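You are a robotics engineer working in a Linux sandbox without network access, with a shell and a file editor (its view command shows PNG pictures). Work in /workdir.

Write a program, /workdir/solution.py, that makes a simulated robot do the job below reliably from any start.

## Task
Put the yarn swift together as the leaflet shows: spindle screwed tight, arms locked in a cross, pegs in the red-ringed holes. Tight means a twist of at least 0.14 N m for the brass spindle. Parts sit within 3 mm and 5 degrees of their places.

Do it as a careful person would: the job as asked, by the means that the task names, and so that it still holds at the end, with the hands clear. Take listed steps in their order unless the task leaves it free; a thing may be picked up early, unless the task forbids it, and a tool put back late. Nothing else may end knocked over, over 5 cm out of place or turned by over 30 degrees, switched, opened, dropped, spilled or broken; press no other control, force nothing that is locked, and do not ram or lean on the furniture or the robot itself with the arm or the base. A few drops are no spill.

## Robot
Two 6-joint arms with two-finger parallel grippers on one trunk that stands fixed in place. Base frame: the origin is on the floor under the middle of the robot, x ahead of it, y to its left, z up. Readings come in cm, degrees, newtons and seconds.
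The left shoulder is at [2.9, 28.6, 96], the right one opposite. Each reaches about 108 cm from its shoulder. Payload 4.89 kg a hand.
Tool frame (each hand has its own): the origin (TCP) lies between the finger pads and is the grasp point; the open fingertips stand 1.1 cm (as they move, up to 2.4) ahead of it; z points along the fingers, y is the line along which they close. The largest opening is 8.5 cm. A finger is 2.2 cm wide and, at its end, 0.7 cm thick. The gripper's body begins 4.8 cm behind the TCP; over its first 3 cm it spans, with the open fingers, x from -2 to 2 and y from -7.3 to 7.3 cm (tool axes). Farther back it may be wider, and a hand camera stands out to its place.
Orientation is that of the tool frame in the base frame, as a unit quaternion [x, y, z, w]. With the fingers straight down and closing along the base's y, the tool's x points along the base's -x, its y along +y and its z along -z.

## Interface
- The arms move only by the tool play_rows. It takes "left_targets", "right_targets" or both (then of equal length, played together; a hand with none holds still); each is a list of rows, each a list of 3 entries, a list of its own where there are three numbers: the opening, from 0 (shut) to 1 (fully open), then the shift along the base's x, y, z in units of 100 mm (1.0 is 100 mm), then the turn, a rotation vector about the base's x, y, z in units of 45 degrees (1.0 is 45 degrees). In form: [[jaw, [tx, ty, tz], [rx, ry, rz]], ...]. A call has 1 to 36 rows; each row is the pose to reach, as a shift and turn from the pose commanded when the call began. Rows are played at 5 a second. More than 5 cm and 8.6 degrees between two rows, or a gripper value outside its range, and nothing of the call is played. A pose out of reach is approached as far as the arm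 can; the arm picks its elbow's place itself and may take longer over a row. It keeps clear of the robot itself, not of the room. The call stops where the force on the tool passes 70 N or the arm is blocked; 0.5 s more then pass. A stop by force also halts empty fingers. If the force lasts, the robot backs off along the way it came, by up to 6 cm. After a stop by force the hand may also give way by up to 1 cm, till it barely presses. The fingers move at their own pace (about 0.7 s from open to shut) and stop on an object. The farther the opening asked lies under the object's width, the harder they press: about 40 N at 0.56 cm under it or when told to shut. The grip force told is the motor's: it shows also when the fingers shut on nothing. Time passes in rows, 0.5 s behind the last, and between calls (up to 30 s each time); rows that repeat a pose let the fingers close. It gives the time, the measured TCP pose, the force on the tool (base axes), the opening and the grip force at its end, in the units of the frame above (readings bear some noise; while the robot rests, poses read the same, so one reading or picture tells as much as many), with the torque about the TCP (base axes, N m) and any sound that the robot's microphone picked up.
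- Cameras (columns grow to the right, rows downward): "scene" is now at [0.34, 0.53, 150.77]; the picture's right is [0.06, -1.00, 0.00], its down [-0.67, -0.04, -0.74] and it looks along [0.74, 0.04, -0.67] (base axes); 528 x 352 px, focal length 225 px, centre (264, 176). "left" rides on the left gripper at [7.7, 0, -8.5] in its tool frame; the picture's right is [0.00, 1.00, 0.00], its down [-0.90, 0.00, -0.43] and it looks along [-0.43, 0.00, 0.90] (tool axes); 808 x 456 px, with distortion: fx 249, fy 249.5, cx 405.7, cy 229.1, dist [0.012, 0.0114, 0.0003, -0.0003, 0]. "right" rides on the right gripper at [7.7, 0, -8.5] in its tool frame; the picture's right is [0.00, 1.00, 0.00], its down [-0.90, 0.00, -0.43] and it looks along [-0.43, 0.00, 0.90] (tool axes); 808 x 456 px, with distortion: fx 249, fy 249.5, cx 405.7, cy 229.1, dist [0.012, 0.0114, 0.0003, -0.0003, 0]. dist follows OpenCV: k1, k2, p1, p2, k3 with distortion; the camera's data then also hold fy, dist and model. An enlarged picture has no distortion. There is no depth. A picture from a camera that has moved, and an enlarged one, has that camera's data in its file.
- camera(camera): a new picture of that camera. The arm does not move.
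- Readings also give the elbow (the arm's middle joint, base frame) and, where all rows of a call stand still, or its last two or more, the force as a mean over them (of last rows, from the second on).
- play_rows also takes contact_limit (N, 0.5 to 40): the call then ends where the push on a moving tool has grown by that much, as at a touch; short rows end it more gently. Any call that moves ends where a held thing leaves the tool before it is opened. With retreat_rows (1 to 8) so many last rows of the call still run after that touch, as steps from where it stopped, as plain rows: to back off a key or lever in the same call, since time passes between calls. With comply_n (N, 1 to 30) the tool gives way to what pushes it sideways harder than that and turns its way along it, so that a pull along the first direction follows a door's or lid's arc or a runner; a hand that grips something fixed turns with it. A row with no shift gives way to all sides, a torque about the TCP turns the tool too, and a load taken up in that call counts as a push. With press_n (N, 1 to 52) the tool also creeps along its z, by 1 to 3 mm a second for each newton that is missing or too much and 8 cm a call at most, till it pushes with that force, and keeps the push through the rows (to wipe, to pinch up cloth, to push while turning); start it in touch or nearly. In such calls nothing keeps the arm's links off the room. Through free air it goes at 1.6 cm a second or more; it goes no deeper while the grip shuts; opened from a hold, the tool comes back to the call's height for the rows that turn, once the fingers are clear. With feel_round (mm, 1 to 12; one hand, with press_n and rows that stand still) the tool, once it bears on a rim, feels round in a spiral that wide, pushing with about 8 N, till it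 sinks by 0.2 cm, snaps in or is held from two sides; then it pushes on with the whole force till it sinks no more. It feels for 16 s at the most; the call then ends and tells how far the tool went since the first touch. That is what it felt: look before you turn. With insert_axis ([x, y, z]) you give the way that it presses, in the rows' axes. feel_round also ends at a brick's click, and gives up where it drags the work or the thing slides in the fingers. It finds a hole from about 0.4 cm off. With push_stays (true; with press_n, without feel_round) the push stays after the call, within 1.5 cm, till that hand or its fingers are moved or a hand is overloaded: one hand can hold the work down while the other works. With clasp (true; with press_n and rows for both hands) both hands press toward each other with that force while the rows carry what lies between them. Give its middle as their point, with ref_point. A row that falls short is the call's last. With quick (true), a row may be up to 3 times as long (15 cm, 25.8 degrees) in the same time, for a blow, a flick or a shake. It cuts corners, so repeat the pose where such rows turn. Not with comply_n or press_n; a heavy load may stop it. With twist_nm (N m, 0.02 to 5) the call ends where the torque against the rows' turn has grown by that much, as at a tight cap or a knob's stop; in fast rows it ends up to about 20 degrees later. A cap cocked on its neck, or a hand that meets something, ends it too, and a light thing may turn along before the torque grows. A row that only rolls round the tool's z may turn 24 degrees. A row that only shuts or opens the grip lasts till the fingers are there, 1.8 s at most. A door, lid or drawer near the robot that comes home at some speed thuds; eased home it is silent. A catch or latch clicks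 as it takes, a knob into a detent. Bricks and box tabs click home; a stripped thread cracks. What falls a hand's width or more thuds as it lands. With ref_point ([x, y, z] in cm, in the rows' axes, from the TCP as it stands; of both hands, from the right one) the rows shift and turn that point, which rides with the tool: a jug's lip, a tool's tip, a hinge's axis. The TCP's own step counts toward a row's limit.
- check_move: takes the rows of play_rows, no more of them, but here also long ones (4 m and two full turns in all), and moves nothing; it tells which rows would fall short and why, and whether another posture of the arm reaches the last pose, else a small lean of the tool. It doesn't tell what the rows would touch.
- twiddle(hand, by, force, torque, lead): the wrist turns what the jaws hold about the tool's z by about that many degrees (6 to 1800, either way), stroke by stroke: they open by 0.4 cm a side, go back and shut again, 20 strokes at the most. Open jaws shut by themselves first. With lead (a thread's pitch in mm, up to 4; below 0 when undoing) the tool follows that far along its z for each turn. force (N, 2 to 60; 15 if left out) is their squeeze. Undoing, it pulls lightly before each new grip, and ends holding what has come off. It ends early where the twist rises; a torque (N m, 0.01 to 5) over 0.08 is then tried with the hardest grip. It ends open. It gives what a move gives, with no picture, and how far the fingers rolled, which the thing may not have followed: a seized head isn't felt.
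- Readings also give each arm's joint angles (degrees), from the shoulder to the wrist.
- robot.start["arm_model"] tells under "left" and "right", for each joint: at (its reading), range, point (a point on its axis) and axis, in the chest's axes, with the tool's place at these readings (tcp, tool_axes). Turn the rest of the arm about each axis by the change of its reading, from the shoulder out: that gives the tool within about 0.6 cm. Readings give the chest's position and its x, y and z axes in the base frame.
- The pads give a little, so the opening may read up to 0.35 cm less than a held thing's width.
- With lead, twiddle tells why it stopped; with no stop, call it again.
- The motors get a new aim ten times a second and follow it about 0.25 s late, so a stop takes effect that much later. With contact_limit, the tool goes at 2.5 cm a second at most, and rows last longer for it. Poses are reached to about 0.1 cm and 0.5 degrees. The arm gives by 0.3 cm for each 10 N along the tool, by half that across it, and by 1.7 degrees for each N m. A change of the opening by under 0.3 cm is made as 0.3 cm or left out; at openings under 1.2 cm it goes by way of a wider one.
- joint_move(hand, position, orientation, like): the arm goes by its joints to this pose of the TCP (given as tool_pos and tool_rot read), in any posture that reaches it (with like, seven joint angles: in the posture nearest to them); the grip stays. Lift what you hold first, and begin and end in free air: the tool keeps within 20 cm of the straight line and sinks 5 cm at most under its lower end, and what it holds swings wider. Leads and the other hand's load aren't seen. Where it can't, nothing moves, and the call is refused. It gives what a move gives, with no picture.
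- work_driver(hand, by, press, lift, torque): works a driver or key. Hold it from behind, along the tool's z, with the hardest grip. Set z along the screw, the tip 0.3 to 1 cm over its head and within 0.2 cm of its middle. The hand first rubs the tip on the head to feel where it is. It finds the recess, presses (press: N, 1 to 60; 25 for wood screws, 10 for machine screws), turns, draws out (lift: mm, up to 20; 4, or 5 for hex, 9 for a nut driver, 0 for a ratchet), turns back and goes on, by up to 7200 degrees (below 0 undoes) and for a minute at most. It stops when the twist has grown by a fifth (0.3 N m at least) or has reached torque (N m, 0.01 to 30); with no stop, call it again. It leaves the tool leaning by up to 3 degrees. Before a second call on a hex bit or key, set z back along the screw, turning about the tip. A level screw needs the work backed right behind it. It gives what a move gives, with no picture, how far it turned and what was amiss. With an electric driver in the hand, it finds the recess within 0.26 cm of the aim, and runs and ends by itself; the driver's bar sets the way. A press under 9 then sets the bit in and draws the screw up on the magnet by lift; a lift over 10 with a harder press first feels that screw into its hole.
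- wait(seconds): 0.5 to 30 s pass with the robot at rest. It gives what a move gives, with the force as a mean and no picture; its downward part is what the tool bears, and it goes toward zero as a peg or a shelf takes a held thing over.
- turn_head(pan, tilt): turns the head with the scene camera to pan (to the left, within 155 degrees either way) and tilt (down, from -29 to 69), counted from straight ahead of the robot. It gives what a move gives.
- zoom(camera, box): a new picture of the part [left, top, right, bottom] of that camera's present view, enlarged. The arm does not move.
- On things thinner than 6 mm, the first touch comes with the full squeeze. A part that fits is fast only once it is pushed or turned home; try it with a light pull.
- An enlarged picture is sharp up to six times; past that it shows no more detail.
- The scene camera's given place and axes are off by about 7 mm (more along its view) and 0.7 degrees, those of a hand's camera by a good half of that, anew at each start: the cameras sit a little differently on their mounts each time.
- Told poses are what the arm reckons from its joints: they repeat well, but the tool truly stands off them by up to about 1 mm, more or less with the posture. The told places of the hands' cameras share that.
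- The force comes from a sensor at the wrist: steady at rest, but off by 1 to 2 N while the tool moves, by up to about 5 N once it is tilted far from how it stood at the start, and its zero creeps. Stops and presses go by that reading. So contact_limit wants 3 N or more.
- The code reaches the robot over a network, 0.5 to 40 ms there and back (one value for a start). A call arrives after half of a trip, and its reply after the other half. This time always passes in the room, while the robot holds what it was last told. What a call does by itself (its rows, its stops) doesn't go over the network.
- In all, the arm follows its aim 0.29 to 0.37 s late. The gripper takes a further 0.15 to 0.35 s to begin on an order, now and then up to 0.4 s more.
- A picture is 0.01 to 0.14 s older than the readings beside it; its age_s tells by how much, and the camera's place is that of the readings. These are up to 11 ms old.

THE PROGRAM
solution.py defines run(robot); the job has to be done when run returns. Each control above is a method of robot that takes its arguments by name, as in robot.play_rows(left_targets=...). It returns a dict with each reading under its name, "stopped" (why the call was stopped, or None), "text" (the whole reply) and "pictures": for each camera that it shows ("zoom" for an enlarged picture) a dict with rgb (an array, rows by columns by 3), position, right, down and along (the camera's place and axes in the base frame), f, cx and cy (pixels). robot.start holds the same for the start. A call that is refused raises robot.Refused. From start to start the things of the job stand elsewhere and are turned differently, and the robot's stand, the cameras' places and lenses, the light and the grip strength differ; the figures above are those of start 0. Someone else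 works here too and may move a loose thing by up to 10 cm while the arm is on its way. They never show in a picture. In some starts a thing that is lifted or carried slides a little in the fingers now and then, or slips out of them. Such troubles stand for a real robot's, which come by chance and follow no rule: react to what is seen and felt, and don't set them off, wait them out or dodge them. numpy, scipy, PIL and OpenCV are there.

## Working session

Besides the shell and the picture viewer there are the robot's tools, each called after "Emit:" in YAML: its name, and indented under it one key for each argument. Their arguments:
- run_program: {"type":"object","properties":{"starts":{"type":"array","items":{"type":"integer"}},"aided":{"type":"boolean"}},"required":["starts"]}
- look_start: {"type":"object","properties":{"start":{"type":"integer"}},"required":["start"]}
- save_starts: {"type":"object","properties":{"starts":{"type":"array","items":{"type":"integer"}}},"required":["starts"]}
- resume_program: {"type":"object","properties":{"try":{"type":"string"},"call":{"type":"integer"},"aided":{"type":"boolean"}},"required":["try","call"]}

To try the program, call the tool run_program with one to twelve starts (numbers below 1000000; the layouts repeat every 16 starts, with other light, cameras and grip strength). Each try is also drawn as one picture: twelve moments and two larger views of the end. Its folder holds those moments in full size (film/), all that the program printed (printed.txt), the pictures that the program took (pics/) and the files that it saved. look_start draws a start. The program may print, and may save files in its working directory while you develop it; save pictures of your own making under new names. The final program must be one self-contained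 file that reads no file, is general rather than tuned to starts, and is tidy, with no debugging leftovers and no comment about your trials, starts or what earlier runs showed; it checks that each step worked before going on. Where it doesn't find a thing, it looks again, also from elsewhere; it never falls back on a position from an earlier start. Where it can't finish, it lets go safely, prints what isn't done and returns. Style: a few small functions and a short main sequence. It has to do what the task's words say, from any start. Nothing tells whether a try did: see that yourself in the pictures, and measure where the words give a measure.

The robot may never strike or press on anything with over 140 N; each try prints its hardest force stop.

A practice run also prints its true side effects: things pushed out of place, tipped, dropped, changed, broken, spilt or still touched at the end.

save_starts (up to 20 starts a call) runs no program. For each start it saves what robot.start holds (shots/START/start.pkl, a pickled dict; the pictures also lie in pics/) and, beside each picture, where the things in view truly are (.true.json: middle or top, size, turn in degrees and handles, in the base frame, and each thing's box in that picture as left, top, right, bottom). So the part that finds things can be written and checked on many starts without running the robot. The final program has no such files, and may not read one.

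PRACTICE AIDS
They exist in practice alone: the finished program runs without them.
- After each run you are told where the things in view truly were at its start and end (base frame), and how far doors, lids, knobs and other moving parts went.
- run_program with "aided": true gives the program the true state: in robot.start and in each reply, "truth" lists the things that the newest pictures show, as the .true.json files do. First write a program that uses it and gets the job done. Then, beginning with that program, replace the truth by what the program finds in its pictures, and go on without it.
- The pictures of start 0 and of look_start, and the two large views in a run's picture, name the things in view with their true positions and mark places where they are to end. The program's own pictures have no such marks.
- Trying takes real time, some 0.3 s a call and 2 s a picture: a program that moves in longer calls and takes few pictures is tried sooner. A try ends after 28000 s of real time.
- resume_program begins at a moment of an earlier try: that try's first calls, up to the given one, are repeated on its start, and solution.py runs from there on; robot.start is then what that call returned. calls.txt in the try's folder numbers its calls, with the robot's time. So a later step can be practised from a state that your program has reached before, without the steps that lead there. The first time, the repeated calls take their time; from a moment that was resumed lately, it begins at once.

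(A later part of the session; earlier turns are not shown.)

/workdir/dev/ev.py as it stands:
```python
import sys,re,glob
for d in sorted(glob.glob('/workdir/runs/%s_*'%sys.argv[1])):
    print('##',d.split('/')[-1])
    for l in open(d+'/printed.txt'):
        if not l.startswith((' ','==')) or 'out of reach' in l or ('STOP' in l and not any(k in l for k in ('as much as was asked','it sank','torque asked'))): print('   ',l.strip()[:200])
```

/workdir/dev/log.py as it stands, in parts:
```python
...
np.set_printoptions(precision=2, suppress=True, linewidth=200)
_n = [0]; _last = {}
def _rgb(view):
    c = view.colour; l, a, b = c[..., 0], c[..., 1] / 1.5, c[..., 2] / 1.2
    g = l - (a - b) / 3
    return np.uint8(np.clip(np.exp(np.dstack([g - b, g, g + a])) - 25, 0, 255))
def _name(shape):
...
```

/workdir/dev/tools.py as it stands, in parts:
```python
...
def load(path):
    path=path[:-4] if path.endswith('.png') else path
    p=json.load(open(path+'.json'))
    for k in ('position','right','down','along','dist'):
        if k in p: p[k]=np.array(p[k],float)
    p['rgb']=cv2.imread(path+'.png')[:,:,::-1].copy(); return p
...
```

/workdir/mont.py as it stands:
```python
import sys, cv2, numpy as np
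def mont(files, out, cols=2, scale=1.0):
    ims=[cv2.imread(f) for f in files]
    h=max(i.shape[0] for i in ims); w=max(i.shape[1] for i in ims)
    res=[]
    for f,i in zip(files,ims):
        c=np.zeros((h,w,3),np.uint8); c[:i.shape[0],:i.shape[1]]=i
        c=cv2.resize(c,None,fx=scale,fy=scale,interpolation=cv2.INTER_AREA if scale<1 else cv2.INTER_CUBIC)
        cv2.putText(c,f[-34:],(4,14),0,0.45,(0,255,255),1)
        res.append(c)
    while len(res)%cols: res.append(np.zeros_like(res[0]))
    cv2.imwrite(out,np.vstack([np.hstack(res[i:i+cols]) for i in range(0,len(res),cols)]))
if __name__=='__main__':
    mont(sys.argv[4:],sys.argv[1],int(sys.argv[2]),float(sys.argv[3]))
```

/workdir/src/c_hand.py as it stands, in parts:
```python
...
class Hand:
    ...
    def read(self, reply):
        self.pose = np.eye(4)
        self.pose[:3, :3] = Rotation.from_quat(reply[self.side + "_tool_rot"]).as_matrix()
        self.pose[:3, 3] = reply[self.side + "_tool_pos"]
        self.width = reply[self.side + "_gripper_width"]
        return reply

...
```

Emit:
run_program:
  starts: [2,9,14,1,3,4,7,11]

```text
start 2: the program ran to its end; ended at 745 s after 282 calls; force stops 0; side effects: swift upper is still touched; picture: runs/014_start2/film.png
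truly, at the start (base frame, cm): bearing ring middle [77.5, -23.5, 76.3], turned -90.0 degrees; pale swift arm middle [92.7, 30.5, 76.0], turned -88.0 degrees; dark swift arm middle [92.7, -14.5, 76.0], turned -92.0 degrees; yarn peg middle [76.5, 43.0, 80.3], turned -90.0 degrees; yarn peg middle [76.5, 38.2, 80.3], turned -90.0 degrees; yarn peg middle [76.5, 33.4, 80.3], turned -90.0 degrees; yarn peg middle [76.5, 28.6, 80.3], turned -90.0 degrees; brass spindle middle [78.6, -18.2, 76.7], turned -114.0 degrees; swift foot middle [81.5, 8.0, 76.6], turned -90.0 degrees; yarn swift project board middle [81.5, 8.0, 75.4], turned -90.0 degrees
truly, at the end (base frame, cm): bearing ring middle [81.3, 8.0, 80.1], turned -92.0 degrees; pale swift arm middle [81.3, 8.0, 81.4], turned 100.0 degrees; dark swift arm middle [98.3, -20.7, 85.5], turned -178.0 degrees; yarn peg middle [76.5, 43.0, 80.3], turned -90.0 degrees; yarn peg middle [76.5, 38.2, 80.3], turned -90.0 degrees; yarn peg middle [76.5, 33.4, 80.3], turned -90.0 degrees; yarn peg middle [76.5, 28.6, 80.3], turned -90.0 degrees; brass spindle middle [81.3, 8.0, 80.4], turned 26.0 degrees; yarn swift leaflet middle [116.0, -1.4, 87.3], turned -78.0 degrees; swift foot middle [81.3, 8.0, 76.6], turned -89.0 degrees; yarn swift project board middle [81.5, 8.0, 75.4], turned -90.0 degrees
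-0.25] turned [-0.01  2.22  0.05] pics [76]
  #48 t712.5 check_hold DARK score 0.55 at [80.58 12.33 85.69] moved [-0.02  0.02 -0.25] turned [-0.01  2.28  0.06] pics [76]
  t718.6 right STOP at [74.96  6.82 85.05] w 3.19 F [-0.1, 0.5, -0.5] T [-0.08, 0.03, 0.02]: stopped in row 6 (right hand): the force on the tool changed by as much as was asked; the commanded pose now lies on the row's line, as far along as t
  t718.6 touch (0.0s): right short 1.97 at [74.96  6.82 85.05] miss [-0.03  0.02  1.97]
Looking again, since the dark arm does not go down into its place
== t720.2 cpu 70 tidy_up []
      right hand out of reach, approached as far as the arm can: row 10 (row 10: joint 6 at its end (1 is at the shoulder); short by 1.1 cm and 1.0 degrees)
      right hand out of reach, approached as far as the arm can: row 3 (row 3: joint 6 at its end (1 is at the shoulder); short by 2.1 cm and 1.0 degrees)
== t725.5 cpu 70 prepare []
      right hand out of reach, approached as far as the arm can: row 6 (row 6: joint 6 at its end (1 is at the shoulder); short by 1.2 cm and 1.0 degrees)
      right hand out of reach, approached as far as the arm can: row 4 (row 4: joint 6 at its end (1 is at the shoulder); short by 1.8 cm and 1.0 degrees)
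Looking again, since the right hand does not get there
== t731.0 cpu 70 tidy_up []
      right hand out of reach, approached as far as the arm can: row 4 (row 4: joint 6 at its end (1 is at the shoulder); short by 1.1 cm and 1.0 degrees)
      right hand out of reach, approached as far as the arm can: row 4 (row 4: joint 6 at its end (1 is at the shoulder); short by 2.4 cm and 1.0 degrees)
== t735.3 cpu 70 prepare []
      right hand out of reach, approached as far as the arm can: row 4 (row 4: joint 6 at its end (1 is at the shoulder); short by 0.9 cm and 1.0 degrees)
      right hand out of reach, approached as far as the arm can: row 4 (row 4: joint 6 at its end (1 is at the shoulder); short by 2.0 cm and 1.0 degrees)
Looking again, since the right hand does not get there
== t739.6 cpu 70 tidy_up []
      right hand out of reach, approached as far as the arm can: row 8 (row 8: joint 6 at its end (1 is at the shoulder); short by 0.9 cm and 1.0 degrees)
      right hand out of reach, approached as far as the arm can: row 5 (row 5: joint 6 at its end (1 is at the shoulder); short by 0.7 cm and 1.0 degrees)
Not done: put on the dark arm
Not done: set peg 1 of 4
Not done: set peg 2 of 4
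Not done: set peg 3 of 4
Not done: set peg 4 of 4

start 9: the program ran to its end; ended at 935 s after 347 calls; force stops 0; side effects: swift upper is still touched; picture: runs/014_start9/film.png
truly, at the start (base frame, cm): bearing ring middle [82.5, -33.5, 76.3], turned -90.0 degrees; pale swift arm middle [94.7, 29.8, 76.0], turned -112.0 degrees; dark swift arm middle [97.7, -24.5, 76.0], turned -92.0 degrees; yarn peg middle [81.5, 33.0, 80.3], turned -90.0 degrees; yarn peg middle [81.5, 28.2, 80.3], turned -90.0 degrees; yarn peg middle [81.5, 23.4, 80.3], turned -90.0 degrees; yarn peg middle [81.5, 18.6, 80.3], turned -90.0 degrees; brass spindle middle [77.6, -24.7, 76.5], turned -47.0 degrees; swift foot middle [86.5, -2.0, 76.6], turned -90.0 degrees; yarn swift project board middle [86.5, -2.0, 75.4], turned -90.0 degrees
truly, at the end (base frame, cm): bearing ring middle [85.6, -1.8, 80.1], turned -91.0 degrees; pale swift arm middle [85.7, -1.8, 81.4], turned -94.0 degrees; dark swift arm middle [102.6, -30.9, 86.6], turned 175.0 degrees; yarn peg middle [81.5, 33.0, 80.3], turned -90.0 degrees; yarn peg middle [81.5, 28.2, 80.3], turned -90.0 degrees; yarn peg middle [81.5, 23.4, 80.3], turned -90.0 degrees; yarn peg middle [81.5, 18.6, 80.3], turned -90.0 degrees; brass spindle middle [85.7, -1.8, 80.4], turned 156.0 degrees; swift foot middle [85.7, -1.8, 76.6], turned -85.0 degrees; yarn swift project board middle [86.5, -2.0, 75.4], turned -90.0 degrees; yarn swift leaflet middle [119.5, 1.6, 87.3], turned -97.0 degrees
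 [85.95  2.79 85.29] moved [-0.01 -0.01  0.11] turned [-0.01 -0.42 -0.27] pics [92]
  #52 t897.0 check_hold DARK score 0.53 at [85.95  2.79 85.29] moved [-0.01 -0.01  0.11] turned [-0.01 -0.46 -0.28] pics [92]
  t903.8 right STOP at [79.09 -1.3  84.06] w 3.21 F [-1.5, -0.7, -1.3] T [0.03, -0.09, -0.03]: stopped in row 8 (right hand): the force on the tool changed by as much as was asked; the commanded pose now lies on the row's line, as far along as t
  t903.8 touch (0.0s): right short 0.88 at [79.09 -1.3  84.06] miss [ 0.01 -0.04  0.88]
  #53 t908.6 aim_at_axis PALE score 0.70 at [85.62 -1.74 81.39] moved [-0.05 -0.    0.05] turned [ 0.    0.   -0.21] pics [93]
  #54 t908.6 check_hold DARK score 0.54 at [85.98  2.83 85.47] moved [-0.01 -0.04 -0.11] turned [-0.01  0.66 -0.01] pics [94]
  #55 t908.6 check_hold DARK score 0.54 at [85.98  2.83 85.48] moved [-0.01 -0.04 -0.12] turned [-0.01  0.71 -0.01] pics [94]
  t915.0 right STOP at [79.12 -1.3  85.08] w 3.21 F [-3.0, -0.7, 1.0] T [0.11, -0.34, -0.01]: stopped in row 6 (right hand): the force on the tool changed by as much as was asked; the commanded pose now lies on the row's line, as far along as t
  t915.0 touch (0.0s): right short 1.94 at [79.12 -1.3  85.08] miss [-0.03 -0.02  1.94]
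  #56 t919.8 aim_at_axis PALE score 0.70 at [85.62 -1.74 81.37] moved [-0.05  0.01  0.03] turned [0.   0.   0.01] pics [95]
  #57 t919.8 check_hold DARK score 0.54 at [85.96  2.68 85.39] moved [ 0.01 -0.02 -0.03] turned [-0.02  0.47 -0.08] pics [96]
  #58 t919.8 check_hold DARK score 0.53 at [85.96  2.68 85.39] moved [ 0.01 -0.02 -0.03] turned [-0.01  0.49 -0.07] pics [96]
  t926.1 right STOP at [79.15 -1.29 85.11] w 3.21 F [-0.3, -0.5, -1.4] T [0.07, 0.02, 0.0]: stopped in row 6 (right hand): the force on the tool changed by as much as was asked; the commanded pose now lies on the row's line, as far along as t
  t926.1 touch (0.0s): right short 1.95 at [79.15 -1.29 85.11] miss [-0.   -0.01  1.95]
Looking again, since the dark arm does not go down into its place
== t927.9 cpu 123 tidy_up []
      right hand out of reach, approached as far as the arm can: row 17 (row 17: joint 6 at its end (1 is at the shoulder); short by 1.3 cm and 1.0 degrees)
      right hand out of reach, approached as far as the arm can: row 3 (row 3: joint 6 at its end (1 is at the shoulder); short by 0.8 cm and 2.0 degrees)
Not done: put on the dark arm
Not done: set peg 1 of 4
Not done: set peg 2 of 4
Not done: set peg 3 of 4
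Not done: set peg 4 of 4

start 14: the program ran to its end; ended at 795 s after 344 calls; force stops 0; side effects: none; picture: runs/014_start14/film.png
truly, at the start (base frame, cm): bearing ring middle [77.5, -28.5, 76.3], turned -90.0 degrees; pale swift arm middle [83.3, 30.2, 76.0], turned 88.0 degrees; dark swift arm middle [92.7, -19.5, 76.0], turned -92.0 degrees; yarn peg middle [76.5, 38.0, 80.3], turned -90.0 degrees; yarn peg middle [76.5, 33.2, 80.3], turned -90.0 degrees; yarn peg middle [76.5, 28.4, 80.3], turned -90.0 degrees; yarn peg middle [76.5, 23.6, 80.3], turned -90.0 degrees; brass spindle middle [78.8, -8.1, 76.5], turned 60.0 degrees; swift foot middle [81.5, 3.0, 76.6], turned -90.0 degrees; yarn swift project board middle [81.5, 3.0, 75.4], turned -90.0 degrees
truly, at the end (base frame, cm): bearing ring middle [81.4, 3.0, 80.1], turned -30.0 degrees; pale swift arm middle [81.5, 3.0, 81.4], turned -73.0 degrees; dark swift arm middle [81.5, 3.0, 81.4], turned 18.0 degrees; yarn peg middle [93.3, 6.8, 85.8], turned -30.0 degrees; yarn peg middle [69.6, -0.8, 85.8], turned 178.0 degrees; yarn peg middle [77.7, 14.9, 85.8], turned -105.0 degrees; yarn peg middle [85.2, -9.0, 85.8], turned -136.0 degrees; brass spindle middle [81.5, 3.0, 80.4], turned 41.0 degrees
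 0. 0.] pics [83]
  t714.7 touch (0.0s): left short 0.05 at [76.52 33.21 84.85] miss [ 0.03 -0.04  0.  ]
  t716.7 grip (0.0s): left lying peg width 1.65
  #60 t718.2 check_hold LYING_PEG score 0.59 at [76.51 33.2  79.44] moved [ 0.04  0.03 -0.03] turned [-0.04 -0.28 -0.  ] pics [84]
  #61 t718.2 check_hold LYING_PEG score 0.58 at [76.28 32.71 80.36] moved [ 0.58  0.02 -0.95] turned [-0.02 10.64  0.  ] pics [84]
  #62 t728.0 aim_at_hole RED_RING score 0.79 at [69.63 -0.79 82.4 ] moved [-0.05  0.04  0.07] turned [0. 0. 0.] pics [85]
  #63 t728.0 check_hold LYING_PEG score 0.50 at [71.73  3.14 84.98] moved [-0.02  0.01 -0.03] turned [ 0.01 -0.07  0.  ] pics [86]
  #64 t728.0 check_hold LYING_PEG score 0.35 at [75.    1.51 86.19] moved [-3.67  0.06 -1.25] turned [  0.22 -21.01   0.05] pics [86]
  t733.7 touch (0.0s): left short 0.08 at [69.63 -0.88 90.12] miss [-0.04 -0.02 -0.07]
  #65 t744.1 inspect PEG score 0.67 at [69.63 -0.81 82.35] moved [ 0.   -0.02 -0.04] turned [-0.28 -0.26 -2.14] pics [87, 88]
== t744.1 cpu 54 set_peg []
  #66 t751.8 inspect PEG score 0.74 at [76.56 28.44 76.92] moved [-0.01  0.08  0.08] turned [-0.02 -0.34  2.47] pics [89, 90]
  t751.8 plan (0.1s): peg left tool [76.51 28.47 84.87] z [ 0.01 -0.   -1.  ] posture [ 19.95  -2.49 109.  ] held [ 0.   -0.    7.95] clear 5.5 goal [77.78 14.87 82.27] yaw 168 posture [ 13.6    1.64 114.42]
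  #67 t757.5 pick PEG score 0.67 at [76.55 28.43 76.99] moved [-0.01 -0.01  0.06] turned [0. 0. 0.] pics [91]
  t762.5 touch (0.0s): left short 0.08 at [76.56 28.5  84.96] miss [0.06 0.04 0.02]
  t764.6 grip (0.0s): left lying peg width 1.68
  #68 t766.0 check_hold LYING_PEG score 0.60 at [76.48 28.45 79.54] moved [ 0.15 -0.    0.01] turned [ 0.47 -0.22  0.  ] pics [92]
  #69 t766.0 check_hold LYING_PEG score 0.59 at [75.93 28.45 80.35] moved [ 0.68  0.02 -0.8 ] turned [ 0.09  9.1  -0.01] pics [92]
  #70 t771.6 aim_at_hole RED_RING score 0.80 at [77.69 14.91 82.36] moved [-0.09  0.04  0.03] turned [0. 0. 0.] pics [93]
  #71 t771.6 check_hold LYING_PEG score 0.62 at [78.71 19.26 85.05] moved [ 0.02 -0.   -0.04] turned [ 0.03 -0.08  0.  ] pics [94]
  #72 t771.6 check_hold LYING_PEG score 0.60 at [78.52 19.3  85.67] moved [ 0.21  0.   -0.66] turned [0.02 2.96 0.  ] pics [94]
  t777.4 touch (0.0s): left short 0.09 at [77.89 14.82 90.26] miss [0.01 0.01 0.09]
  #73 t787.9 inspect PEG score 0.72 at [77.84 14.9  82.31] moved [ 0.14 -0.02 -0.05] turned [-0.26 -0.4  -4.82] pics [95, 96]
== t787.9 cpu 56 tidy_up []

start 1: the program ran to its end; ended at 1149 s after 543 calls; force stops 0; side effects: none; picture: runs/014_start1/film.png
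truly, at the start (base frame, cm): bearing ring middle [77.5, -38.5, 76.3], turned -90.0 degrees; pale swift arm middle [92.7, 15.5, 76.0], turned -88.0 degrees; dark swift arm middle [89.9, -34.4, 76.0], turned 90.0 degrees; yarn peg middle [76.5, 28.0, 80.3], turned -90.0 degrees; yarn peg middle [76.5, 23.2, 80.3], turned -90.0 degrees; yarn peg middle [76.5, 18.4, 80.3], turned -90.0 degrees; yarn peg middle [76.5, 13.6, 80.3], turned -90.0 degrees; brass spindle middle [73.6, -19.1, 76.5], turned 28.0 degrees; swift foot middle [81.5, -7.0, 76.6], turned -90.0 degrees
truly, at the end (base frame, cm): bearing ring middle [81.6, -7.0, 80.1], turned -44.0 degrees; pale swift arm middle [81.6, -7.0, 81.4], turned -89.0 degrees; dark swift arm middle [81.6, -6.9, 81.4], turned -179.0 degrees; yarn peg middle [81.8, -19.5, 85.8], turned -74.0 degrees; yarn peg middle [81.7, 23.1, 76.8], turned -92.0 degrees; yarn peg middle [81.4, 5.5, 85.8], turned -31.0 degrees; yarn peg middle [94.1, -6.7, 85.7], turned -121.0 degrees; brass spindle middle [81.5, -7.0, 80.4], turned 28.0 degrees
]
  #113 t1108.8 check_hold LYING_PEG score 0.49 at [71.29 -3.03 84.91] moved [ 0.04  0.03 -0.02] turned [-0.08  0.01  0.  ] pics [142]
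  #114 t1108.8 check_hold LYING_PEG score 0.48 at [71.05 -2.9  85.94] moved [ 0.32  0.03 -1.04] turned [0.03 5.26 0.  ] pics [142]
  t1114.2 left STOP at [69.22 -7.27 90.94] w 1.64 F [0.5, 0.7, -0.8] T [-0.08, 0.07, 0.01]: stopped in row 6 (left hand): the force on the tool changed by as much as was asked; the commanded pose now lies on the row's line, as far along as th
  t1114.2 touch (0.0s): left short 0.73 at [69.22 -7.27 90.94] miss [-0.04 -0.03  0.73]
  #115 t1118.5 aim_at_hole RED_RING score 0.77 at [69.14 -7.2  82.34] moved [-0.02 -0.18  0.07] turned [0. 0. 0.] pics [143]
  #116 t1118.5 check_hold LYING_PEG score 0.50 at [71.26 -3.1  84.89] moved [ 0.05 -0.04 -0.03] turned [ 0.11  0.39 -0.  ] pics [144]
  #117 t1118.5 check_hold LYING_PEG score 0.49 at [71.06 -2.98 85.85] moved [ 0.29 -0.02 -0.98] turned [-0.16  5.64  0.  ] pics [144]
  t1123.8 left STOP at [69.24 -7.24 90.98] w 1.64 F [0.6, 0.2, -0.3] T [-0.02, 0.07, -0.04]: stopped in row 6 (left hand): the force on the tool changed by as much as was asked; the commanded pose now lies on the row's line, as far along as th
  t1123.8 touch (0.0s): left short 0.80 at [69.24 -7.24 90.98] miss [-0.03  0.03  0.8 ]
  #118 t1128.1 aim_at_hole RED_RING score 0.78 at [69.13 -7.17 82.35] moved [-0.02 -0.15  0.08] turned [0. 0. 0.] pics [145]
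  #119 t1128.1 check_hold LYING_PEG score 0.49 at [71.26 -3.1  85.  ] moved [ 0.11  0.   -0.07] turned [-0.06  0.56  0.  ] pics [146]
  #120 t1128.1 check_hold LYING_PEG score 0.49 at [71.05 -2.98 85.94] moved [ 0.35  0.   -1.01] turned [ 0.04  5.54 -0.  ] pics [146]
  t1133.4 left STOP at [69.29 -7.24 91.02] w 1.64 F [0.4, 0.3, -0.6] T [-0.03, 0.01, -0.01]: stopped in row 6 (left hand): the force on the tool changed by as much as was asked; the commanded pose now lies on the row's line, as far along as th
  t1133.4 touch (0.0s): left short 0.89 at [69.29 -7.24 91.02] miss [-0.    0.02  0.89]
Looking again, since the lying peg does not go down into its place
== t1134.8 cpu 106 tidy_up []
  t1144.0 left STOP at [76.52 23.21 86.5 ] w 1.64 F [0.4, -0.3, 1.0] T [0.0, 0.07, -0.01]: stopped in row 5 (left hand): the force on the tool changed by as much as was asked; the commanded pose now lies on the row's line, as far along as th
  t1144.0 touch (0.0s): left short 2.05 at [76.52 23.21 86.5 ] miss [-0.03 -0.03  2.05]
Not done: set peg 4 of 4

start 3: the program ran to its end; ended at 1080 s after 489 calls; force stops 0; side effects: none; picture: runs/014_start3/film.png
truly, at the start (base frame, cm): bearing ring middle [77.5, -33.5, 76.3], turned -90.0 degrees; pale swift arm middle [97.4, 28.6, 76.0], turned -173.0 degrees; dark swift arm middle [91.1, -29.5, 76.0], turned 78.0 degrees; yarn peg middle [76.5, 33.0, 80.3], turned -90.0 degrees; yarn peg middle [76.5, 28.2, 80.3], turned -90.0 degrees; yarn peg middle [76.5, 23.4, 80.3], turned -90.0 degrees; yarn peg middle [76.5, 18.6, 80.3], turned -90.0 degrees; brass spindle middle [80.6, -16.7, 76.5], turned -37.0 degrees
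truly, at the end (base frame, cm): pale swift arm middle [81.5, -2.0, 81.4], turned 96.0 degrees; dark swift arm middle [81.5, -2.0, 81.4], turned -174.0 degrees; yarn peg middle [76.5, 33.0, 80.3], turned -86.0 degrees; yarn peg middle [76.5, 28.2, 80.3], turned -90.0 degrees; yarn peg middle [76.5, 23.4, 80.3], turned -90.0 degrees; yarn peg middle [93.9, -0.6, 85.7], turned -147.0 degrees; brass spindle middle [81.5, -2.0, 80.4], turned 40.0 degrees
 -0.56] turned [-0.01  3.18  0.01] pics [126]
  #97 t1034.3 check_hold LYING_PEG score 0.63 at [ 79.79 -17.7   85.42] moved [ 0.14  0.02 -0.63] turned [-0.01  4.03  0.01] pics [126]
  t1039.5 left STOP at [ 82.66 -14.28  90.95] w 1.59 F [1.7, -0.5, -0.6] T [-0.07, 0.12, -0.05]: stopped in row 5 (left hand): the force on the tool changed by as much as was asked; the commanded pose now lies on the row's line, as far along as th
  t1039.5 touch (0.0s): left short 1.20 at [ 82.66 -14.28  90.95] miss [0.05 0.   1.2 ]
  #98 t1043.7 aim_at_hole RED_RING score 0.79 at [ 82.8  -14.39  82.34] moved [-0.01  0.02  0.02] turned [0. 0. 0.] pics [127]
  #99 t1043.7 check_hold LYING_PEG score 0.63 at [ 79.98 -17.87  84.97] moved [ 0.   -0.01 -0.12] turned [-0.08  0.88  0.03] pics [128]
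  #100 t1043.7 check_hold LYING_PEG score 0.60 at [ 79.96 -17.86  85.02] moved [ 0.01 -0.01 -0.17] turned [-0.06  1.3   0.02] pics [128]
  t1048.7 left STOP at [ 82.47 -14.27  90.96] w 1.59 F [1.0, -0.3, -0.7] T [-0.11, -0.01, -0.04]: stopped in row 5 (left hand): the force on the tool changed by as much as was asked; the commanded pose now lies on the row's line, as far along as th
  t1048.7 touch (0.0s): left short 1.32 at [ 82.47 -14.27  90.96] miss [-0.11 -0.05  1.32]
  #101 t1052.8 aim_at_hole RED_RING score 0.80 at [ 82.78 -14.37  82.34] moved [-0.03  0.04  0.02] turned [0. 0. 0.] pics [129]
  #102 t1052.8 check_hold LYING_PEG score 0.63 at [ 80.   -17.83  84.88] moved [-0.01  0.04 -0.02] turned [-0.14  0.    0.05] pics [130]
  #103 t1052.8 check_hold LYING_PEG score 0.60 at [ 79.98 -17.81  84.94] moved [-0.01  0.04 -0.09] turned [-0.1   0.55  0.04] pics [130]
  t1057.9 left STOP at [ 82.6  -14.14  91.01] w 1.59 F [1.2, 0.6, -0.6] T [-0.12, 0.07, -0.06]: stopped in row 5 (left hand): the force on the tool changed by as much as was asked; the commanded pose now lies on the row's line, as far along as th
  t1057.9 touch (0.0s): left short 1.39 at [ 82.6  -14.14  91.01] miss [0.06 0.07 1.39]
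Looking again, since the lying peg does not go down into its place
== t1059.3 cpu 105 tidy_up []
  t1071.6 left STOP at [76.48 33.27 86.38] w 1.59 F [1.6, -0.6, -2.5] T [-0.01, 0.16, -0.06]: stopped in row 5 (left hand): the force on the tool changed by as much as was asked; the commanded pose now lies on the row's line, as far along as th
  t1071.6 touch (0.0s): left short 1.97 at [76.48 33.27 86.38] miss [-0.03  0.05  1.97]
Not done: set peg 2 of 4
Not done: set peg 3 of 4
Not done: set peg 4 of 4

start 4: the program ran to its end; ended at 946 s after 364 calls; force stops 0; side effects: none; picture: runs/014_start4/film.png
truly, at the start (base frame, cm): bearing ring middle [77.5, -23.5, 76.3], turned -90.0 degrees; pale swift arm middle [90.5, 40.4, 76.0], turned 112.0 degrees; dark swift arm middle [92.7, -14.5, 76.0], turned -92.0 degrees; yarn peg middle [76.5, 43.0, 80.3], turned -90.0 degrees; yarn peg middle [76.5, 38.2, 80.3], turned -90.0 degrees; yarn peg middle [76.5, 33.4, 80.3], turned -90.0 degrees; yarn peg middle [76.5, 28.6, 80.3], turned -90.0 degrees; brass spindle middle [81.8, -15.4, 76.5], turned -124.0 degrees; swift foot middle [81.5, 8.0, 76.6], turned -90.0 degrees; yarn swift project board middle [81.5, 8.0, 75.4], turned -90.0 degrees
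truly, at the end (base frame, cm): bearing ring middle [81.6, 8.1, 80.1], turned -104.0 degrees; pale swift arm middle [81.6, 8.1, 81.4], turned 91.0 degrees; dark swift arm middle [92.7, -14.5, 76.0], turned -93.0 degrees; yarn peg middle [76.5, 43.0, 80.3], turned -90.0 degrees; yarn peg middle [76.5, 38.2, 80.3], turned -90.0 degrees; yarn peg middle [76.5, 33.4, 80.3], turned -90.0 degrees; yarn peg middle [76.5, 28.6, 80.3], turned -90.0 degrees; brass spindle middle [81.6, 8.1, 80.4], turned 45.0 degrees
  3.58 85.25] moved [ 0.03 -0.01  0.09] turned [ 0.02 -0.58  0.06] pics [95]
  #57 t885.5 check_hold DARK score 0.57 at [81.82  3.58 85.24] moved [ 0.03 -0.01  0.09] turned [ 0.02 -0.61  0.06] pics [95]
  t891.5 right STOP at [75.26  7.96 84.96] w 3.2 F [0.3, -0.9, 0.4] T [0.14, 0.13, 0.03]: stopped in row 6 (right hand): the force on the tool changed by as much as was asked; the commanded pose now lies on the row's line, as far along as t
  t891.5 touch (0.0s): right short 1.94 at [75.26  7.96 84.96] miss [-0.   -0.01  1.94]
  #58 t896.0 aim_at_axis PALE score 0.66 at [81.65  7.98 81.43] moved [-0.02 -0.09  0.09] turned [ 0.    0.   -0.02] pics [96]
  #59 t896.0 check_hold DARK score 0.54 at [81.72  3.52 85.48] moved [-0.03  0.02 -0.14] turned [-0.    1.03  0.02] pics [97]
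  #60 t896.0 check_hold DARK score 0.54 at [81.72  3.52 85.49] moved [-0.02  0.02 -0.15] turned [-0.    1.08  0.02] pics [97]
  t901.9 right STOP at [75.34  7.94 85.04] w 3.2 F [0.8, -1.0, 1.2] T [0.16, 0.19, 0.02]: stopped in row 6 (right hand): the force on the tool changed by as much as was asked; the commanded pose now lies on the row's line, as far along as t
  t901.9 touch (0.0s): right short 2.05 at [75.34  7.94 85.04] miss [ 0.03 -0.02  2.05]
  #61 t906.5 aim_at_axis PALE score 0.66 at [81.63  8.04 81.41] moved [-0.05 -0.03  0.06] turned [0.   0.   0.15] pics [98]
  #62 t906.5 check_hold DARK score 0.54 at [81.74  3.64 85.47] moved [-0.   -0.03 -0.12] turned [ 0.01  1.21 -0.12] pics [99]
  #63 t906.5 check_hold DARK score 0.54 at [81.74  3.64 85.48] moved [-0.   -0.03 -0.13] turned [ 0.01  1.26 -0.12] pics [99]
  t912.5 right STOP at [75.38  8.02 85.04] w 3.2 F [0.4, -0.9, 0.8] T [0.13, 0.14, 0.01]: stopped in row 6 (right hand): the force on the tool changed by as much as was asked; the commanded pose now lies on the row's line, as far along as t
  t912.5 touch (0.0s): right short 2.04 at [75.38  8.02 85.04] miss [0.06 0.03 2.04]
Looking again, since the dark arm does not go down into its place
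== t914.1 cpu 117 tidy_up []
  t937.0 right STOP at [ 92.47 -20.94  77.63] w 3.2 F [-0.2, -1.1, 3.0] T [0.22, 0.13, 0.06]: stopped in row 8 (right hand): the force on the tool changed by as much as was asked; the commanded pose now lies on the row's line, as far along as t
  t937.0 touch (0.0s): right short 0.44 at [ 92.47 -20.94  77.63] miss [0.01 0.06 0.44]
Not done: put on the dark arm
Not done: set peg 1 of 4
Not done: set peg 2 of 4
Not done: set peg 3 of 4
Not done: set peg 4 of 4

start 7: the program ran to its end; ended at 658 s after 246 calls; force stops 0; side effects: none; picture: runs/014_start7/film.png
truly, at the start (base frame, cm): bearing ring middle [77.5, -23.5, 76.3], turned -90.0 degrees; pale swift arm middle [85.2, 40.2, 76.0], turned 82.0 degrees; dark swift arm middle [93.7, -19.3, 76.0], turned 95.0 degrees; yarn peg middle [76.5, 43.0, 80.3], turned -90.0 degrees; yarn peg middle [76.5, 38.2, 80.3], turned -90.0 degrees; yarn peg middle [76.5, 33.4, 80.3], turned -90.0 degrees; yarn peg middle [76.5, 28.6, 80.3], turned -90.0 degrees; brass spindle middle [75.4, -6.3, 76.5], turned 78.0 degrees
truly, at the end (base frame, cm): bearing ring middle [81.5, 8.0, 80.1], turned -47.0 degrees; pale swift arm middle [81.5, 8.0, 81.4], turned -80.0 degrees; dark swift arm middle [93.6, -19.3, 76.0], turned 95.0 degrees; yarn peg middle [76.5, 43.0, 80.3], turned -90.0 degrees; yarn peg middle [76.5, 38.2, 80.3], turned -90.0 degrees; yarn peg middle [76.5, 33.4, 80.3], turned -90.0 degrees; yarn peg middle [76.5, 28.6, 80.3], turned -90.0 degrees; brass spindle middle [81.5, 8.0, 80.4], turned 50.0 degrees
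ight hand out of reach, approached as far as the arm can: row 3 (row 3: joint 6 at its end (1 is at the shoulder); short by 2.0 cm and 1.0 degrees)
== t604.1 cpu 44 prepare []
      right hand out of reach, approached as far as the arm can: row 6 (row 6: joint 6 at its end (1 is at the shoulder); short by 1.2 cm and 1.0 degrees)
      right hand out of reach, approached as far as the arm can: row 4 (row 4: joint 6 at its end (1 is at the shoulder); short by 1.8 cm and 1.0 degrees)
Looking again, since the right hand does not get there
== t609.5 cpu 44 tidy_up []
      right hand out of reach, approached as far as the arm can: row 4 (row 4: joint 6 at its end (1 is at the shoulder); short by 2.1 cm and 1.0 degrees)
      right hand out of reach, approached as far as the arm can: row 4 (row 4: joint 6 at its end (1 is at the shoulder); short by 2.2 cm and 1.0 degrees)
== t613.9 cpu 45 prepare []
      right hand out of reach, approached as far as the arm can: row 4 (row 4: joint 6 at its end (1 is at the shoulder); short by 1.0 cm and 1.0 degrees)
      right hand out of reach, approached as far as the arm can: row 4 (row 4: joint 6 at its end (1 is at the shoulder); short by 2.0 cm and 1.0 degrees)
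Looking again, since the right hand does not get there
== t618.1 cpu 45 tidy_up []
      right hand out of reach, approached as far as the arm can: row 5 (row 5: joint 6 at its end (1 is at the shoulder); short by 1.3 cm and 1.0 degrees)
      right hand out of reach, approached as far as the arm can: row 5 (row 5: joint 6 at its end (1 is at the shoulder); short by 2.7 cm and 1.0 degrees)
== t622.9 cpu 45 prepare []
      right hand out of reach, approached as far as the arm can: row 5 (row 5: joint 6 at its end (1 is at the shoulder); short by 2.2 cm and 1.0 degrees)
      right hand out of reach, approached as far as the arm can: row 4 (row 4: joint 6 at its end (1 is at the shoulder); short by 2.0 cm and 1.0 degrees)
Looking again, since the right hand does not get there
== t628.0 cpu 45 tidy_up []
  t649.5 right STOP at [ 94.23 -25.75  77.6 ] w 3.18 F [-0.7, -0.2, 1.4] T [0.06, -0.02, -0.04]: stopped in row 8 (right hand): the force on the tool changed by as much as was asked; the commanded pose now lies on the row's line, as far along as t
  t649.5 touch (0.0s): right short 0.47 at [ 94.23 -25.75  77.6 ] miss [-0.03  0.02  0.47]
Not done: put on the dark arm
Not done: set peg 1 of 4
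Not done: set peg 2 of 4
Not done: set peg 3 of 4
Not done: set peg 4 of 4

start 11: the program ran to its end; ended at 782 s after 328 calls; force stops 0; side effects: none; picture: runs/014_start11/film.png
truly, at the start (base frame, cm): bearing ring middle [82.5, -23.5, 76.3], turned -90.0 degrees; pale swift arm middle [94.6, 40.3, 76.0], turned -71.0 degrees; dark swift arm middle [97.7, -14.5, 76.0], turned -92.0 degrees; yarn peg middle [81.5, 43.0, 80.3], turned -90.0 degrees; yarn peg middle [81.5, 38.2, 80.3], turned -90.0 degrees; yarn peg middle [81.5, 33.4, 80.3], turned -90.0 degrees; yarn peg middle [81.5, 28.6, 80.3], turned -90.0 degrees; brass spindle middle [88.7, -3.3, 76.5], turned -3.0 degrees
truly, at the end (base frame, cm): bearing ring middle [86.5, 8.1, 80.1], turned 152.0 degrees; pale swift arm middle [86.4, 8.1, 81.4], turned -88.0 degrees; dark swift arm middle [86.5, 8.1, 81.4], turned -178.0 degrees; yarn peg middle [74.0, 7.7, 85.8], turned -121.0 degrees; yarn peg middle [86.8, -4.4, 85.8], turned 165.0 degrees; yarn peg middle [86.0, 20.6, 85.8], turned -106.0 degrees; yarn peg middle [99.0, 8.5, 85.8], turned -169.0 degrees; brass spindle middle [86.5, 8.1, 80.4], turned 39.0 degrees
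 0.] pics [79]
  t704.3 touch (0.0s): left short 0.12 at [81.37 33.5  84.88] miss [-0.07  0.09  0.01]
  t706.4 grip (0.0s): left lying peg width 1.65
  #54 t707.8 check_hold LYING_PEG score 0.58 at [81.45 33.45 79.48] moved [-0.02 -0.08 -0.03] turned [ 0.33 -0.17  0.  ] pics [80]
  #55 t707.8 check_hold LYING_PEG score 0.53 at [81.01 33.41 80.18] moved [ 0.41 -0.08 -0.74] turned [-0.21 11.34  0.02] pics [80]
  #56 t713.8 aim_at_hole RED_RING score 0.80 at [86.02 20.56 82.27] moved [-0.01 -0.04 -0.01] turned [0. 0. 0.] pics [81]
  #57 t713.8 check_hold LYING_PEG score 0.58 at [87.08 25.   84.94] moved [ 0.02  0.03 -0.03] turned [-0.03  0.06 -0.  ] pics [82]
  #58 t713.8 check_hold LYING_PEG score 0.58 at [86.73 25.06 86.16] moved [ 0.38  0.02 -1.25] turned [-0.4   5.68  0.02] pics [82]
  t719.5 touch (0.0s): left short 0.07 at [86.06 20.6  90.11] miss [0.04 0.04 0.05]
  #59 t730.0 inspect PEG score 0.72 at [86.01 20.59 82.34] moved [-0.    0.03  0.07] turned [-0.   -0.64 -2.21] pics [83, 84]
== t730.0 cpu 52 set_peg []
  #60 t737.0 inspect PEG score 0.73 at [81.5  43.04 76.92] moved [ 0.   -0.05  0.01] turned [-0.46 -0.43  3.22] pics [85, 86]
  t737.0 plan (0.1s): peg left tool [81.44 43.   84.87] z [ 0.01  0.   -1.  ] posture [ 16.33  -7.29 108.99] held [ 0.   -0.    7.95] clear 5.6 goal [74.    7.64 82.36] yaw 167 posture [ 14.11  -3.8  114.51]
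  #61 t743.1 pick PEG score 0.65 at [81.49 43.01 76.98] moved [-0.   -0.02  0.06] turned [0. 0. 0.] pics [87]
  t747.0 touch (0.0s): left short 0.05 at [81.39 42.98 84.95] miss [-0.04  0.    0.02]
  t749.0 grip (0.0s): left lying peg width 1.65
  #62 t750.5 check_hold LYING_PEG score 0.59 at [81.44 43.01 79.4 ] moved [ 0.02 -0.02  0.05] turned [ 0.21  0.35 -0.  ] pics [88]
  #63 t750.5 check_hold LYING_PEG score 0.58 at [80.78 42.78 80.85] moved [ 0.69 -0.02 -1.41] turned [-0.2  13.53  0.02] pics [88]
  #64 t758.5 aim_at_hole RED_RING score 0.78 at [73.94  7.65 82.34] moved [-0.06  0.01  0.06] turned [0. 0. 0.] pics [89]
  #65 t758.5 check_hold LYING_PEG score 0.51 at [74.88 12.04 84.89] moved [ 0.05 -0.03  0.02] turned [0.01 0.16 0.  ] pics [90]
  #66 t758.5 check_hold LYING_PEG score 0.40 at [77.65 11.39 86.3 ] moved [-2.79 -0.04 -1.37] turned [ -0.43 -18.49  -0.06] pics [90]
  t764.2 touch (0.0s): left short 0.05 at [73.9   7.69 90.23] miss [-0.04  0.02 -0.03]
  #67 t774.7 inspect PEG score 0.63 at [74.06  7.66 82.22] moved [ 0.13  0.02 -0.12] turned [ 0.05 -0.34 -2.98] pics [91, 92]
== t774.7 cpu 55 tidy_up []
```

```bash
cd /workdir && python3 - <<'E'
s=open('dev/log.py').read()
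s=s.replace("_n = [0]; _last = {}","""_n = [0]; _last = {}
import builtins as _b
def print(*a):
    if _sys._getframe(1).f_code.co_name in ('run', 'main'): _b.print(*a)
    with open('log.txt', 'a') as f: _b.print(*a, file=f)""")
open('dev/log.py','w').write(s)
s=open('dev/ev.py').read().replace("printed.txt","log.txt"); open('dev/ev.py','w').write(s)
E
for s in 2 7; do echo "#### $s"; awk '/slip_on \[.pale/{p=1} p' runs/014_start$s/printed.txt | cut -c1-210 | grep -v "0\.[0-9]* at.*XXXX" | head -42; done; python3 -c "
import pickle
s=pickle.load(open('shots/2/start.pkl','rb'));print(s['arm_model']['right']['range'],s['arm_model']['right']['at'])"
```

```text
#### 2
== t574.2 cpu 59 slip_on ['pale arm']
  #28 t586.7 inspect PALE score 0.70 at [92.72 30.5  76.06] moved [-0.08  0.01  0.02] turned [-0.17  0.68 -0.02] pics [59, 60]
  t586.7 plan (0.2s): pale arm left tool [92.55 35.   77.65] z [ 0.01 -0.   -1.  ] posture [  5.82 -87.79 101.79] held [4.5 0.  1.6] clear 8.3 goal [81.38  7.94 81.45] yaw 101 posture [  6.53  61.55 107.25]
  #29 t595.0 pick PALE score 0.71 at [92.75 30.46 76.07] moved [ 0.03 -0.03  0.02] turned [0.   0.   0.01] pics [61]
  t600.2 touch (0.0s): left short 0.04 at [92.56 34.94 77.64] miss [-0.02 -0.02 -0.02]
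  t602.0 grip (0.0s): left pale arm width 3.19
  #30 t603.4 check_hold PALE score 0.61 at [92.74 30.43 78.55] moved [ 0.02 -0.03  0.05] turned [-0.04  0.45 -0.16] pics [62]
  #31 t603.4 check_hold PALE score 0.61 at [92.74 30.43 78.54] moved [ 0.02 -0.03  0.06] turned [-0.04  0.56 -0.16] pics [62]
  #32 t620.8 aim_at_axis RING score 0.45 at [81.3   8.03 80.11] moved [-0.08  0.09 -0.02] turned [0. 0. 0.] pics [63]
  #33 t620.8 check_hold PALE score 0.54 at [76.97  7.14 85.39] moved [-0.04  0.06  0.02] turned [-0.02 -0.18 -0.05] pics [64]
  #34 t620.8 check_hold PALE score 0.54 at [76.97  7.14 85.39] moved [-0.04  0.06  0.03] turned [-0.03 -0.15 -0.05] pics [64]
  t627.5 touch (0.0s): left short 0.04 at [82.08  3.6  83.06] miss [-0.   -0.02  0.03]
  #35 t639.9 inspect PALE score 0.68 at [81.27  8.03 81.47] moved [-0.03 -0.    0.03] turned [-0.12 -0.34  0.01] pics [65, 66]
== t639.9 cpu 64 slip_on ['dark arm']
  #36 t652.6 inspect DARK score 0.80 at [ 92.73 -14.51  76.09] moved [-0.07  0.05  0.01] turned [0.01 0.39 0.11] pics [67, 68]
  t652.6 plan (0.1s): dark arm right tool [ 92.51 -21.    77.7 ] z [ 0. -0. -1.] posture [  3.51  96.94 101.88] held [6.5 0.  1.6] clear 4.5 goal [81.38  7.94 81.45] yaw 11 posture [   7.45 -164.58  107.25]
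  #37 t660.6 pick DARK score 0.76 at [ 92.75 -14.52  76.07] moved [ 0.02 -0.01 -0.02] turned [ 0.   -0.   -0.05] pics [69]
  t665.8 touch (0.0s): right short 0.10 at [ 92.46 -21.06  77.75] miss [-0.06 -0.05  0.06]
  t667.8 grip (0.0s): right dark arm width 3.19
  #38 t669.2 check_hold DARK score 0.66 at [ 92.74 -14.55  78.5 ] moved [0.04 0.04 0.13] turned [ 0.01 -0.13 -0.1 ] pics [70]
  #39 t669.2 check_hold DARK score 0.66 at [ 92.74 -14.55  78.5 ] moved [0.04 0.04 0.13] turned [ 0.01 -0.13 -0.1 ] pics [70]
  #40 t691.4 aim_at_axis PALE score 0.70 at [81.26  7.98 81.5 ] moved [-0.12  0.04  0.05] turned [0. 0. 0.] pics [71]
  #41 t691.4 check_hold DARK score 0.58 at [80.55 12.36 85.41] moved [0.01 0.   0.09] turned [-0.04 -0.45 -0.08] pics [72]
  #42 t691.4 check_hold DARK score 0.58 at [80.55 12.36 85.4 ] moved [0.01 0.   0.09] turned [-0.04 -0.48 -0.08] pics [72]
  t697.5 right STOP at [74.82  6.86 84.89] w 3.19 F [-0.2, 0.6, -1.3] T [-0.1, 0.05, 0.0]: stopped in row 6 (right hand): the force on the tool changed by as much as was asked; the commanded pose now lies on th
  t697.5 touch (0.0s): right short 1.79 at [74.82  6.86 84.89] miss [0.02 0.04 1.79]
  #43 t702.0 aim_at_axis PALE score 0.68 at [81.33  7.95 81.51] moved [-0.05  0.01  0.06] turned [ 0.    0.   -0.29] pics [73]
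  #44 t702.0 check_hold DARK score 0.57 at [80.58 12.34 85.56] moved [ 0.   -0.04 -0.1 ] turned [-0.01  0.71  0.09] pics [74]
  #45 t702.0 check_hold DARK score 0.57 at [80.58 12.34 85.56] moved [ 0.   -0.04 -0.11] turned [-0.01  0.73  0.1 ] pics [74]
  t708.0 right STOP at [74.89  6.77 85.06] w 3.19 F [-0.3, 0.2, -1.3] T [-0.02, 0.06, -0.01]: stopped in row 6 (right hand): the force on the tool changed by as much as was asked; the commanded pose now lies on
  t708.0 touch (0.0s): right short 1.99 at [74.89  6.77 85.06] miss [ 0.01 -0.01  1.98]
  #46 t712.5 aim_at_axis PALE score 0.68 at [81.35  7.95 81.5 ] moved [-0.03  0.01  0.04] turned [0.   0.   0.01] pics [75]
  #47 t712.5 check_hold DARK score 0.55 at [80.58 12.33 85.69] moved [-0.02  0.02 -0.25] turned [-0.01  2.22  0.05] pics [76]
  #48 t712.5 check_hold DARK score 0.55 at [80.58 12.33 85.69] moved [-0.02  0.02 -0.25] turned [-0.01  2.28  0.06] pics [76]
  t718.6 right STOP at [74.96  6.82 85.05] w 3.19 F [-0.1, 0.5, -0.5] T [-0.08, 0.03, 0.02]: stopped in row 6 (right hand): the force on the tool changed by as much as was asked; the commanded pose now lies on 
  t718.6 touch (0.0s): right short 1.97 at [74.96  6.82 85.05] miss [-0.03  0.02  1.97]
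Looking again, since the dark arm does not go down into its place
== t720.2 cpu 70 tidy_up []
      right hand out of reach, approached as far as the arm can: row 10 (row 10: joint 6 at its end (1 is at the shoulder); short by 1.1 cm and 1.0 degrees)
      right hand out of reach, approached as far as the arm can: row 3 (row 3: joint 6 at its end (1 is at the shoulder); short by 2.1 cm and 1.0 degrees)
== t725.5 cpu 70 prepare []
      right hand out of reach, approached as far as the arm can: row 6 (row 6: joint 6 at its end (1 is at the shoulder); short by 1.2 cm and 1.0 degrees)
#### 7
== t448.7 cpu 35 slip_on ['pale arm']
  #20 t462.8 inspect PALE score 0.73 at [85.2  40.19 75.97] moved [-0.02 -0.04 -0.05] turned [0.23 1.28 0.02] pics [45, 46]
  t462.8 plan (0.2s): pale arm left tool [85.81 44.65 77.58] z [ 0.01  0.   -1.  ] posture [ 12.93 -70.57 101.7 ] held [4.5 0.  1.6] clear 1.5 goal [81.5   8.04 81.36] yaw 101 posture [  6.48  61.55 107.16]
  #21 t473.0 pick PALE score 0.69 at [85.2  40.13 76.01] moved [-0.   -0.06  0.04] turned [ 0.    0.   -0.04] pics [47]
  t478.3 touch (0.0s): left short 0.08 at [85.74 44.62 77.65] miss [-0.07  0.04  0.03]
  t480.1 grip (0.0s): left pale arm width 3.18
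  #22 t481.6 check_hold PALE score 0.57 at [85.16 40.13 78.44] moved [-0.01 -0.02  0.08] turned [-0.13 -0.38 -0.37] pics [48]
  #23 t481.6 check_hold PALE score 0.57 at [85.16 40.14 78.44] moved [-0.01 -0.02  0.08] turned [-0.13 -0.36 -0.36] pics [48]
  #24 t498.8 aim_at_axis RING score 0.50 at [81.45  8.02 80.06] moved [-0.04 -0.02 -0.  ] turned [0. 0. 0.] pics [49]
  #25 t498.8 check_hold PALE score 0.57 at [77.01  7.25 85.34] moved [-0.03 -0.03  0.03] turned [0.06 0.47 0.12] pics [50]
  #26 t498.8 check_hold PALE score 0.57 at [77.01  7.25 85.34] moved [-0.03 -0.03  0.03] turned [0.06 0.56 0.12] pics [50]
  t505.4 touch (0.0s): left short 0.08 at [82.33  3.64 83.06] miss [ 0.   -0.01  0.08]
  #27 t518.0 inspect PALE score 0.67 at [81.5   8.02 81.38] moved [0.04 0.   0.02] turned [-0.01  0.23 -0.36] pics [51, 52]
== t518.0 cpu 39 slip_on ['dark arm']
  #28 t530.8 inspect DARK score 0.70 at [ 93.64 -19.27  76.  ] moved [-0.03 -0.    0.06] turned [-0.09  0.83  0.06] pics [53, 54]
  t530.8 plan (0.1s): dark arm right tool [ 94.26 -25.74  77.61] z [-0.01 -0.   -1.  ] posture [  2.49  86.62 101.9 ] held [ 6.5 -0.   1.6] clear 7.7 goal [81.5   8.04 81.36] yaw 10 posture [   7.28 -164.27  10
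  #29 t538.6 pick DARK score 0.74 at [ 93.65 -19.31  76.  ] moved [ 0.   -0.04 -0.  ] turned [ 0.  -0.   0.1] pics [55]
  t543.8 touch (0.0s): right short 0.01 at [ 94.26 -25.77  77.61] miss [-0.01  0.    0.  ]
  t545.9 grip (0.0s): right dark arm width 3.18
  #30 t547.3 check_hold DARK score 0.64 at [ 93.67 -19.31  78.5 ] moved [ 0.01  0.   -0.01] turned [-0.03  0.65  0.12] pics [56]
  #31 t547.3 check_hold DARK score 0.64 at [ 93.67 -19.31  78.5 ] moved [ 0.01  0.   -0.01] turned [-0.03  0.65  0.12] pics [56]
  #32 t569.9 aim_at_axis PALE score 0.65 at [81.5   8.03 81.42] moved [ 0.01 -0.02  0.06] turned [0.   0.   0.14] pics [57]
  #33 t569.9 check_hold DARK score 0.56 at [80.66 12.57 85.31] moved [0.03 0.02 0.05] turned [-0.01 -0.61 -0.04] pics [58]
  #34 t569.9 check_hold DARK score 0.56 at [80.66 12.57 85.31] moved [0.03 0.02 0.05] turned [-0.01 -0.65 -0.03] pics [58]
  t575.9 right STOP at [75.08  6.82 84.84] w 3.18 F [0.1, -0.2, -0.9] T [0.02, 0.1, -0.03]: stopped in row 6 (right hand): the force on the tool changed by as much as was asked; the commanded pose now lies on t
  t575.9 touch (0.0s): right short 1.94 at [75.08  6.82 84.84] miss [ 0.   -0.01  1.94]
  #35 t580.5 aim_at_axis PALE score 0.65 at [81.5   8.01 81.42] moved [ 0.01 -0.03  0.07] turned [0. 0. 0.] pics [59]
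  #36 t580.5 check_hold DARK score 0.55 at [80.69 12.48 85.52] moved [-0.04  0.03 -0.16] turned [-0.    1.47  0.04] pics [60]
  #37 t580.5 check_hold DARK score 0.55 at [80.69 12.48 85.53] moved [-0.04  0.03 -0.16] turned [-0.    1.52  0.04] pics [60]
  t586.5 right STOP at [75.16  6.89 84.94] w 3.18 F [-0.5, -0.8, -1.7] T [0.1, 0.01, -0.02]: stopped in row 6 (right hand): the force on the tool changed by as much as was asked; the commanded pose now lies on 
  t586.5 touch (0.0s): right short 2.04 at [75.16  6.89 84.94] miss [0.01 0.04 2.04]
  #38 t591.1 aim_at_axis PALE score 0.64 at [81.49  8.01 81.42] moved [-0.   -0.03  0.07] turned [ 0.    0.   -0.02] pics [61]
  #39 t591.1 check_hold DARK score 0.56 at [82.25  3.63 85.55] moved [-0.02 -0.02 -0.24] turned [ 0.    1.96 -0.09] pics [62]
  #40 t591.1 check_hold DARK score 0.56 at [82.25  3.63 85.55] moved [-0.02 -0.02 -0.25] turned [ 0.01  2.01 -0.09] pics [62]
  t597.0 right STOP at [75.27  6.85 84.97] w 3.18 F [0.2, -0.9, -2.5] T [0.09, 0.11, -0.06]: stopped in row 6 (right hand): the force on the tool changed by as much as was asked; the commanded pose now lies on 
  t597.0 touch (0.0s): right short 2.09 at [75.27  6.85 84.97] miss [ 0.06 -0.01  2.09]
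Looking again, since the dark arm does not go down into its place
== t598.7 cpu 44 tidy_up []
      right hand out of reach, approached as far as the arm can: row 10 (row 10: joint 6 at its end (1 is at the shoulder); short by 1.2 cm and 1.0 degrees)
      right hand out of reach, approached as far as the arm can: row 3 (row 3: joint 6 at its end (1 is at the shoulder); short by 2.0 cm and 1.0 degrees)
== t604.1 cpu 44 prepare []
      right hand out of reach, approached as far as the arm can: row 6 (row 6: joint 6 at its end (1 is at the shoulder); short by 1.2 cm and 1.0 degrees)
[[-170.0, 170.0], [-95.0, 112.0], [0.0, 0.0], [2.0, 164.0], [-66.0, 273.0], [-170.0, 170.0], [-175.0, 175.0]] [8.52, 20.58, 0.0, 82.11, 102.71, 90.02, 8.52]
```

```bash
cd /workdir && python3 mont.py v/a.png 2 1.0 runs/014_start7/fit0{32,33,35,36}.jpg runs/014_start7/fit0{24,25}.jpg
```

```text
(no output)
```

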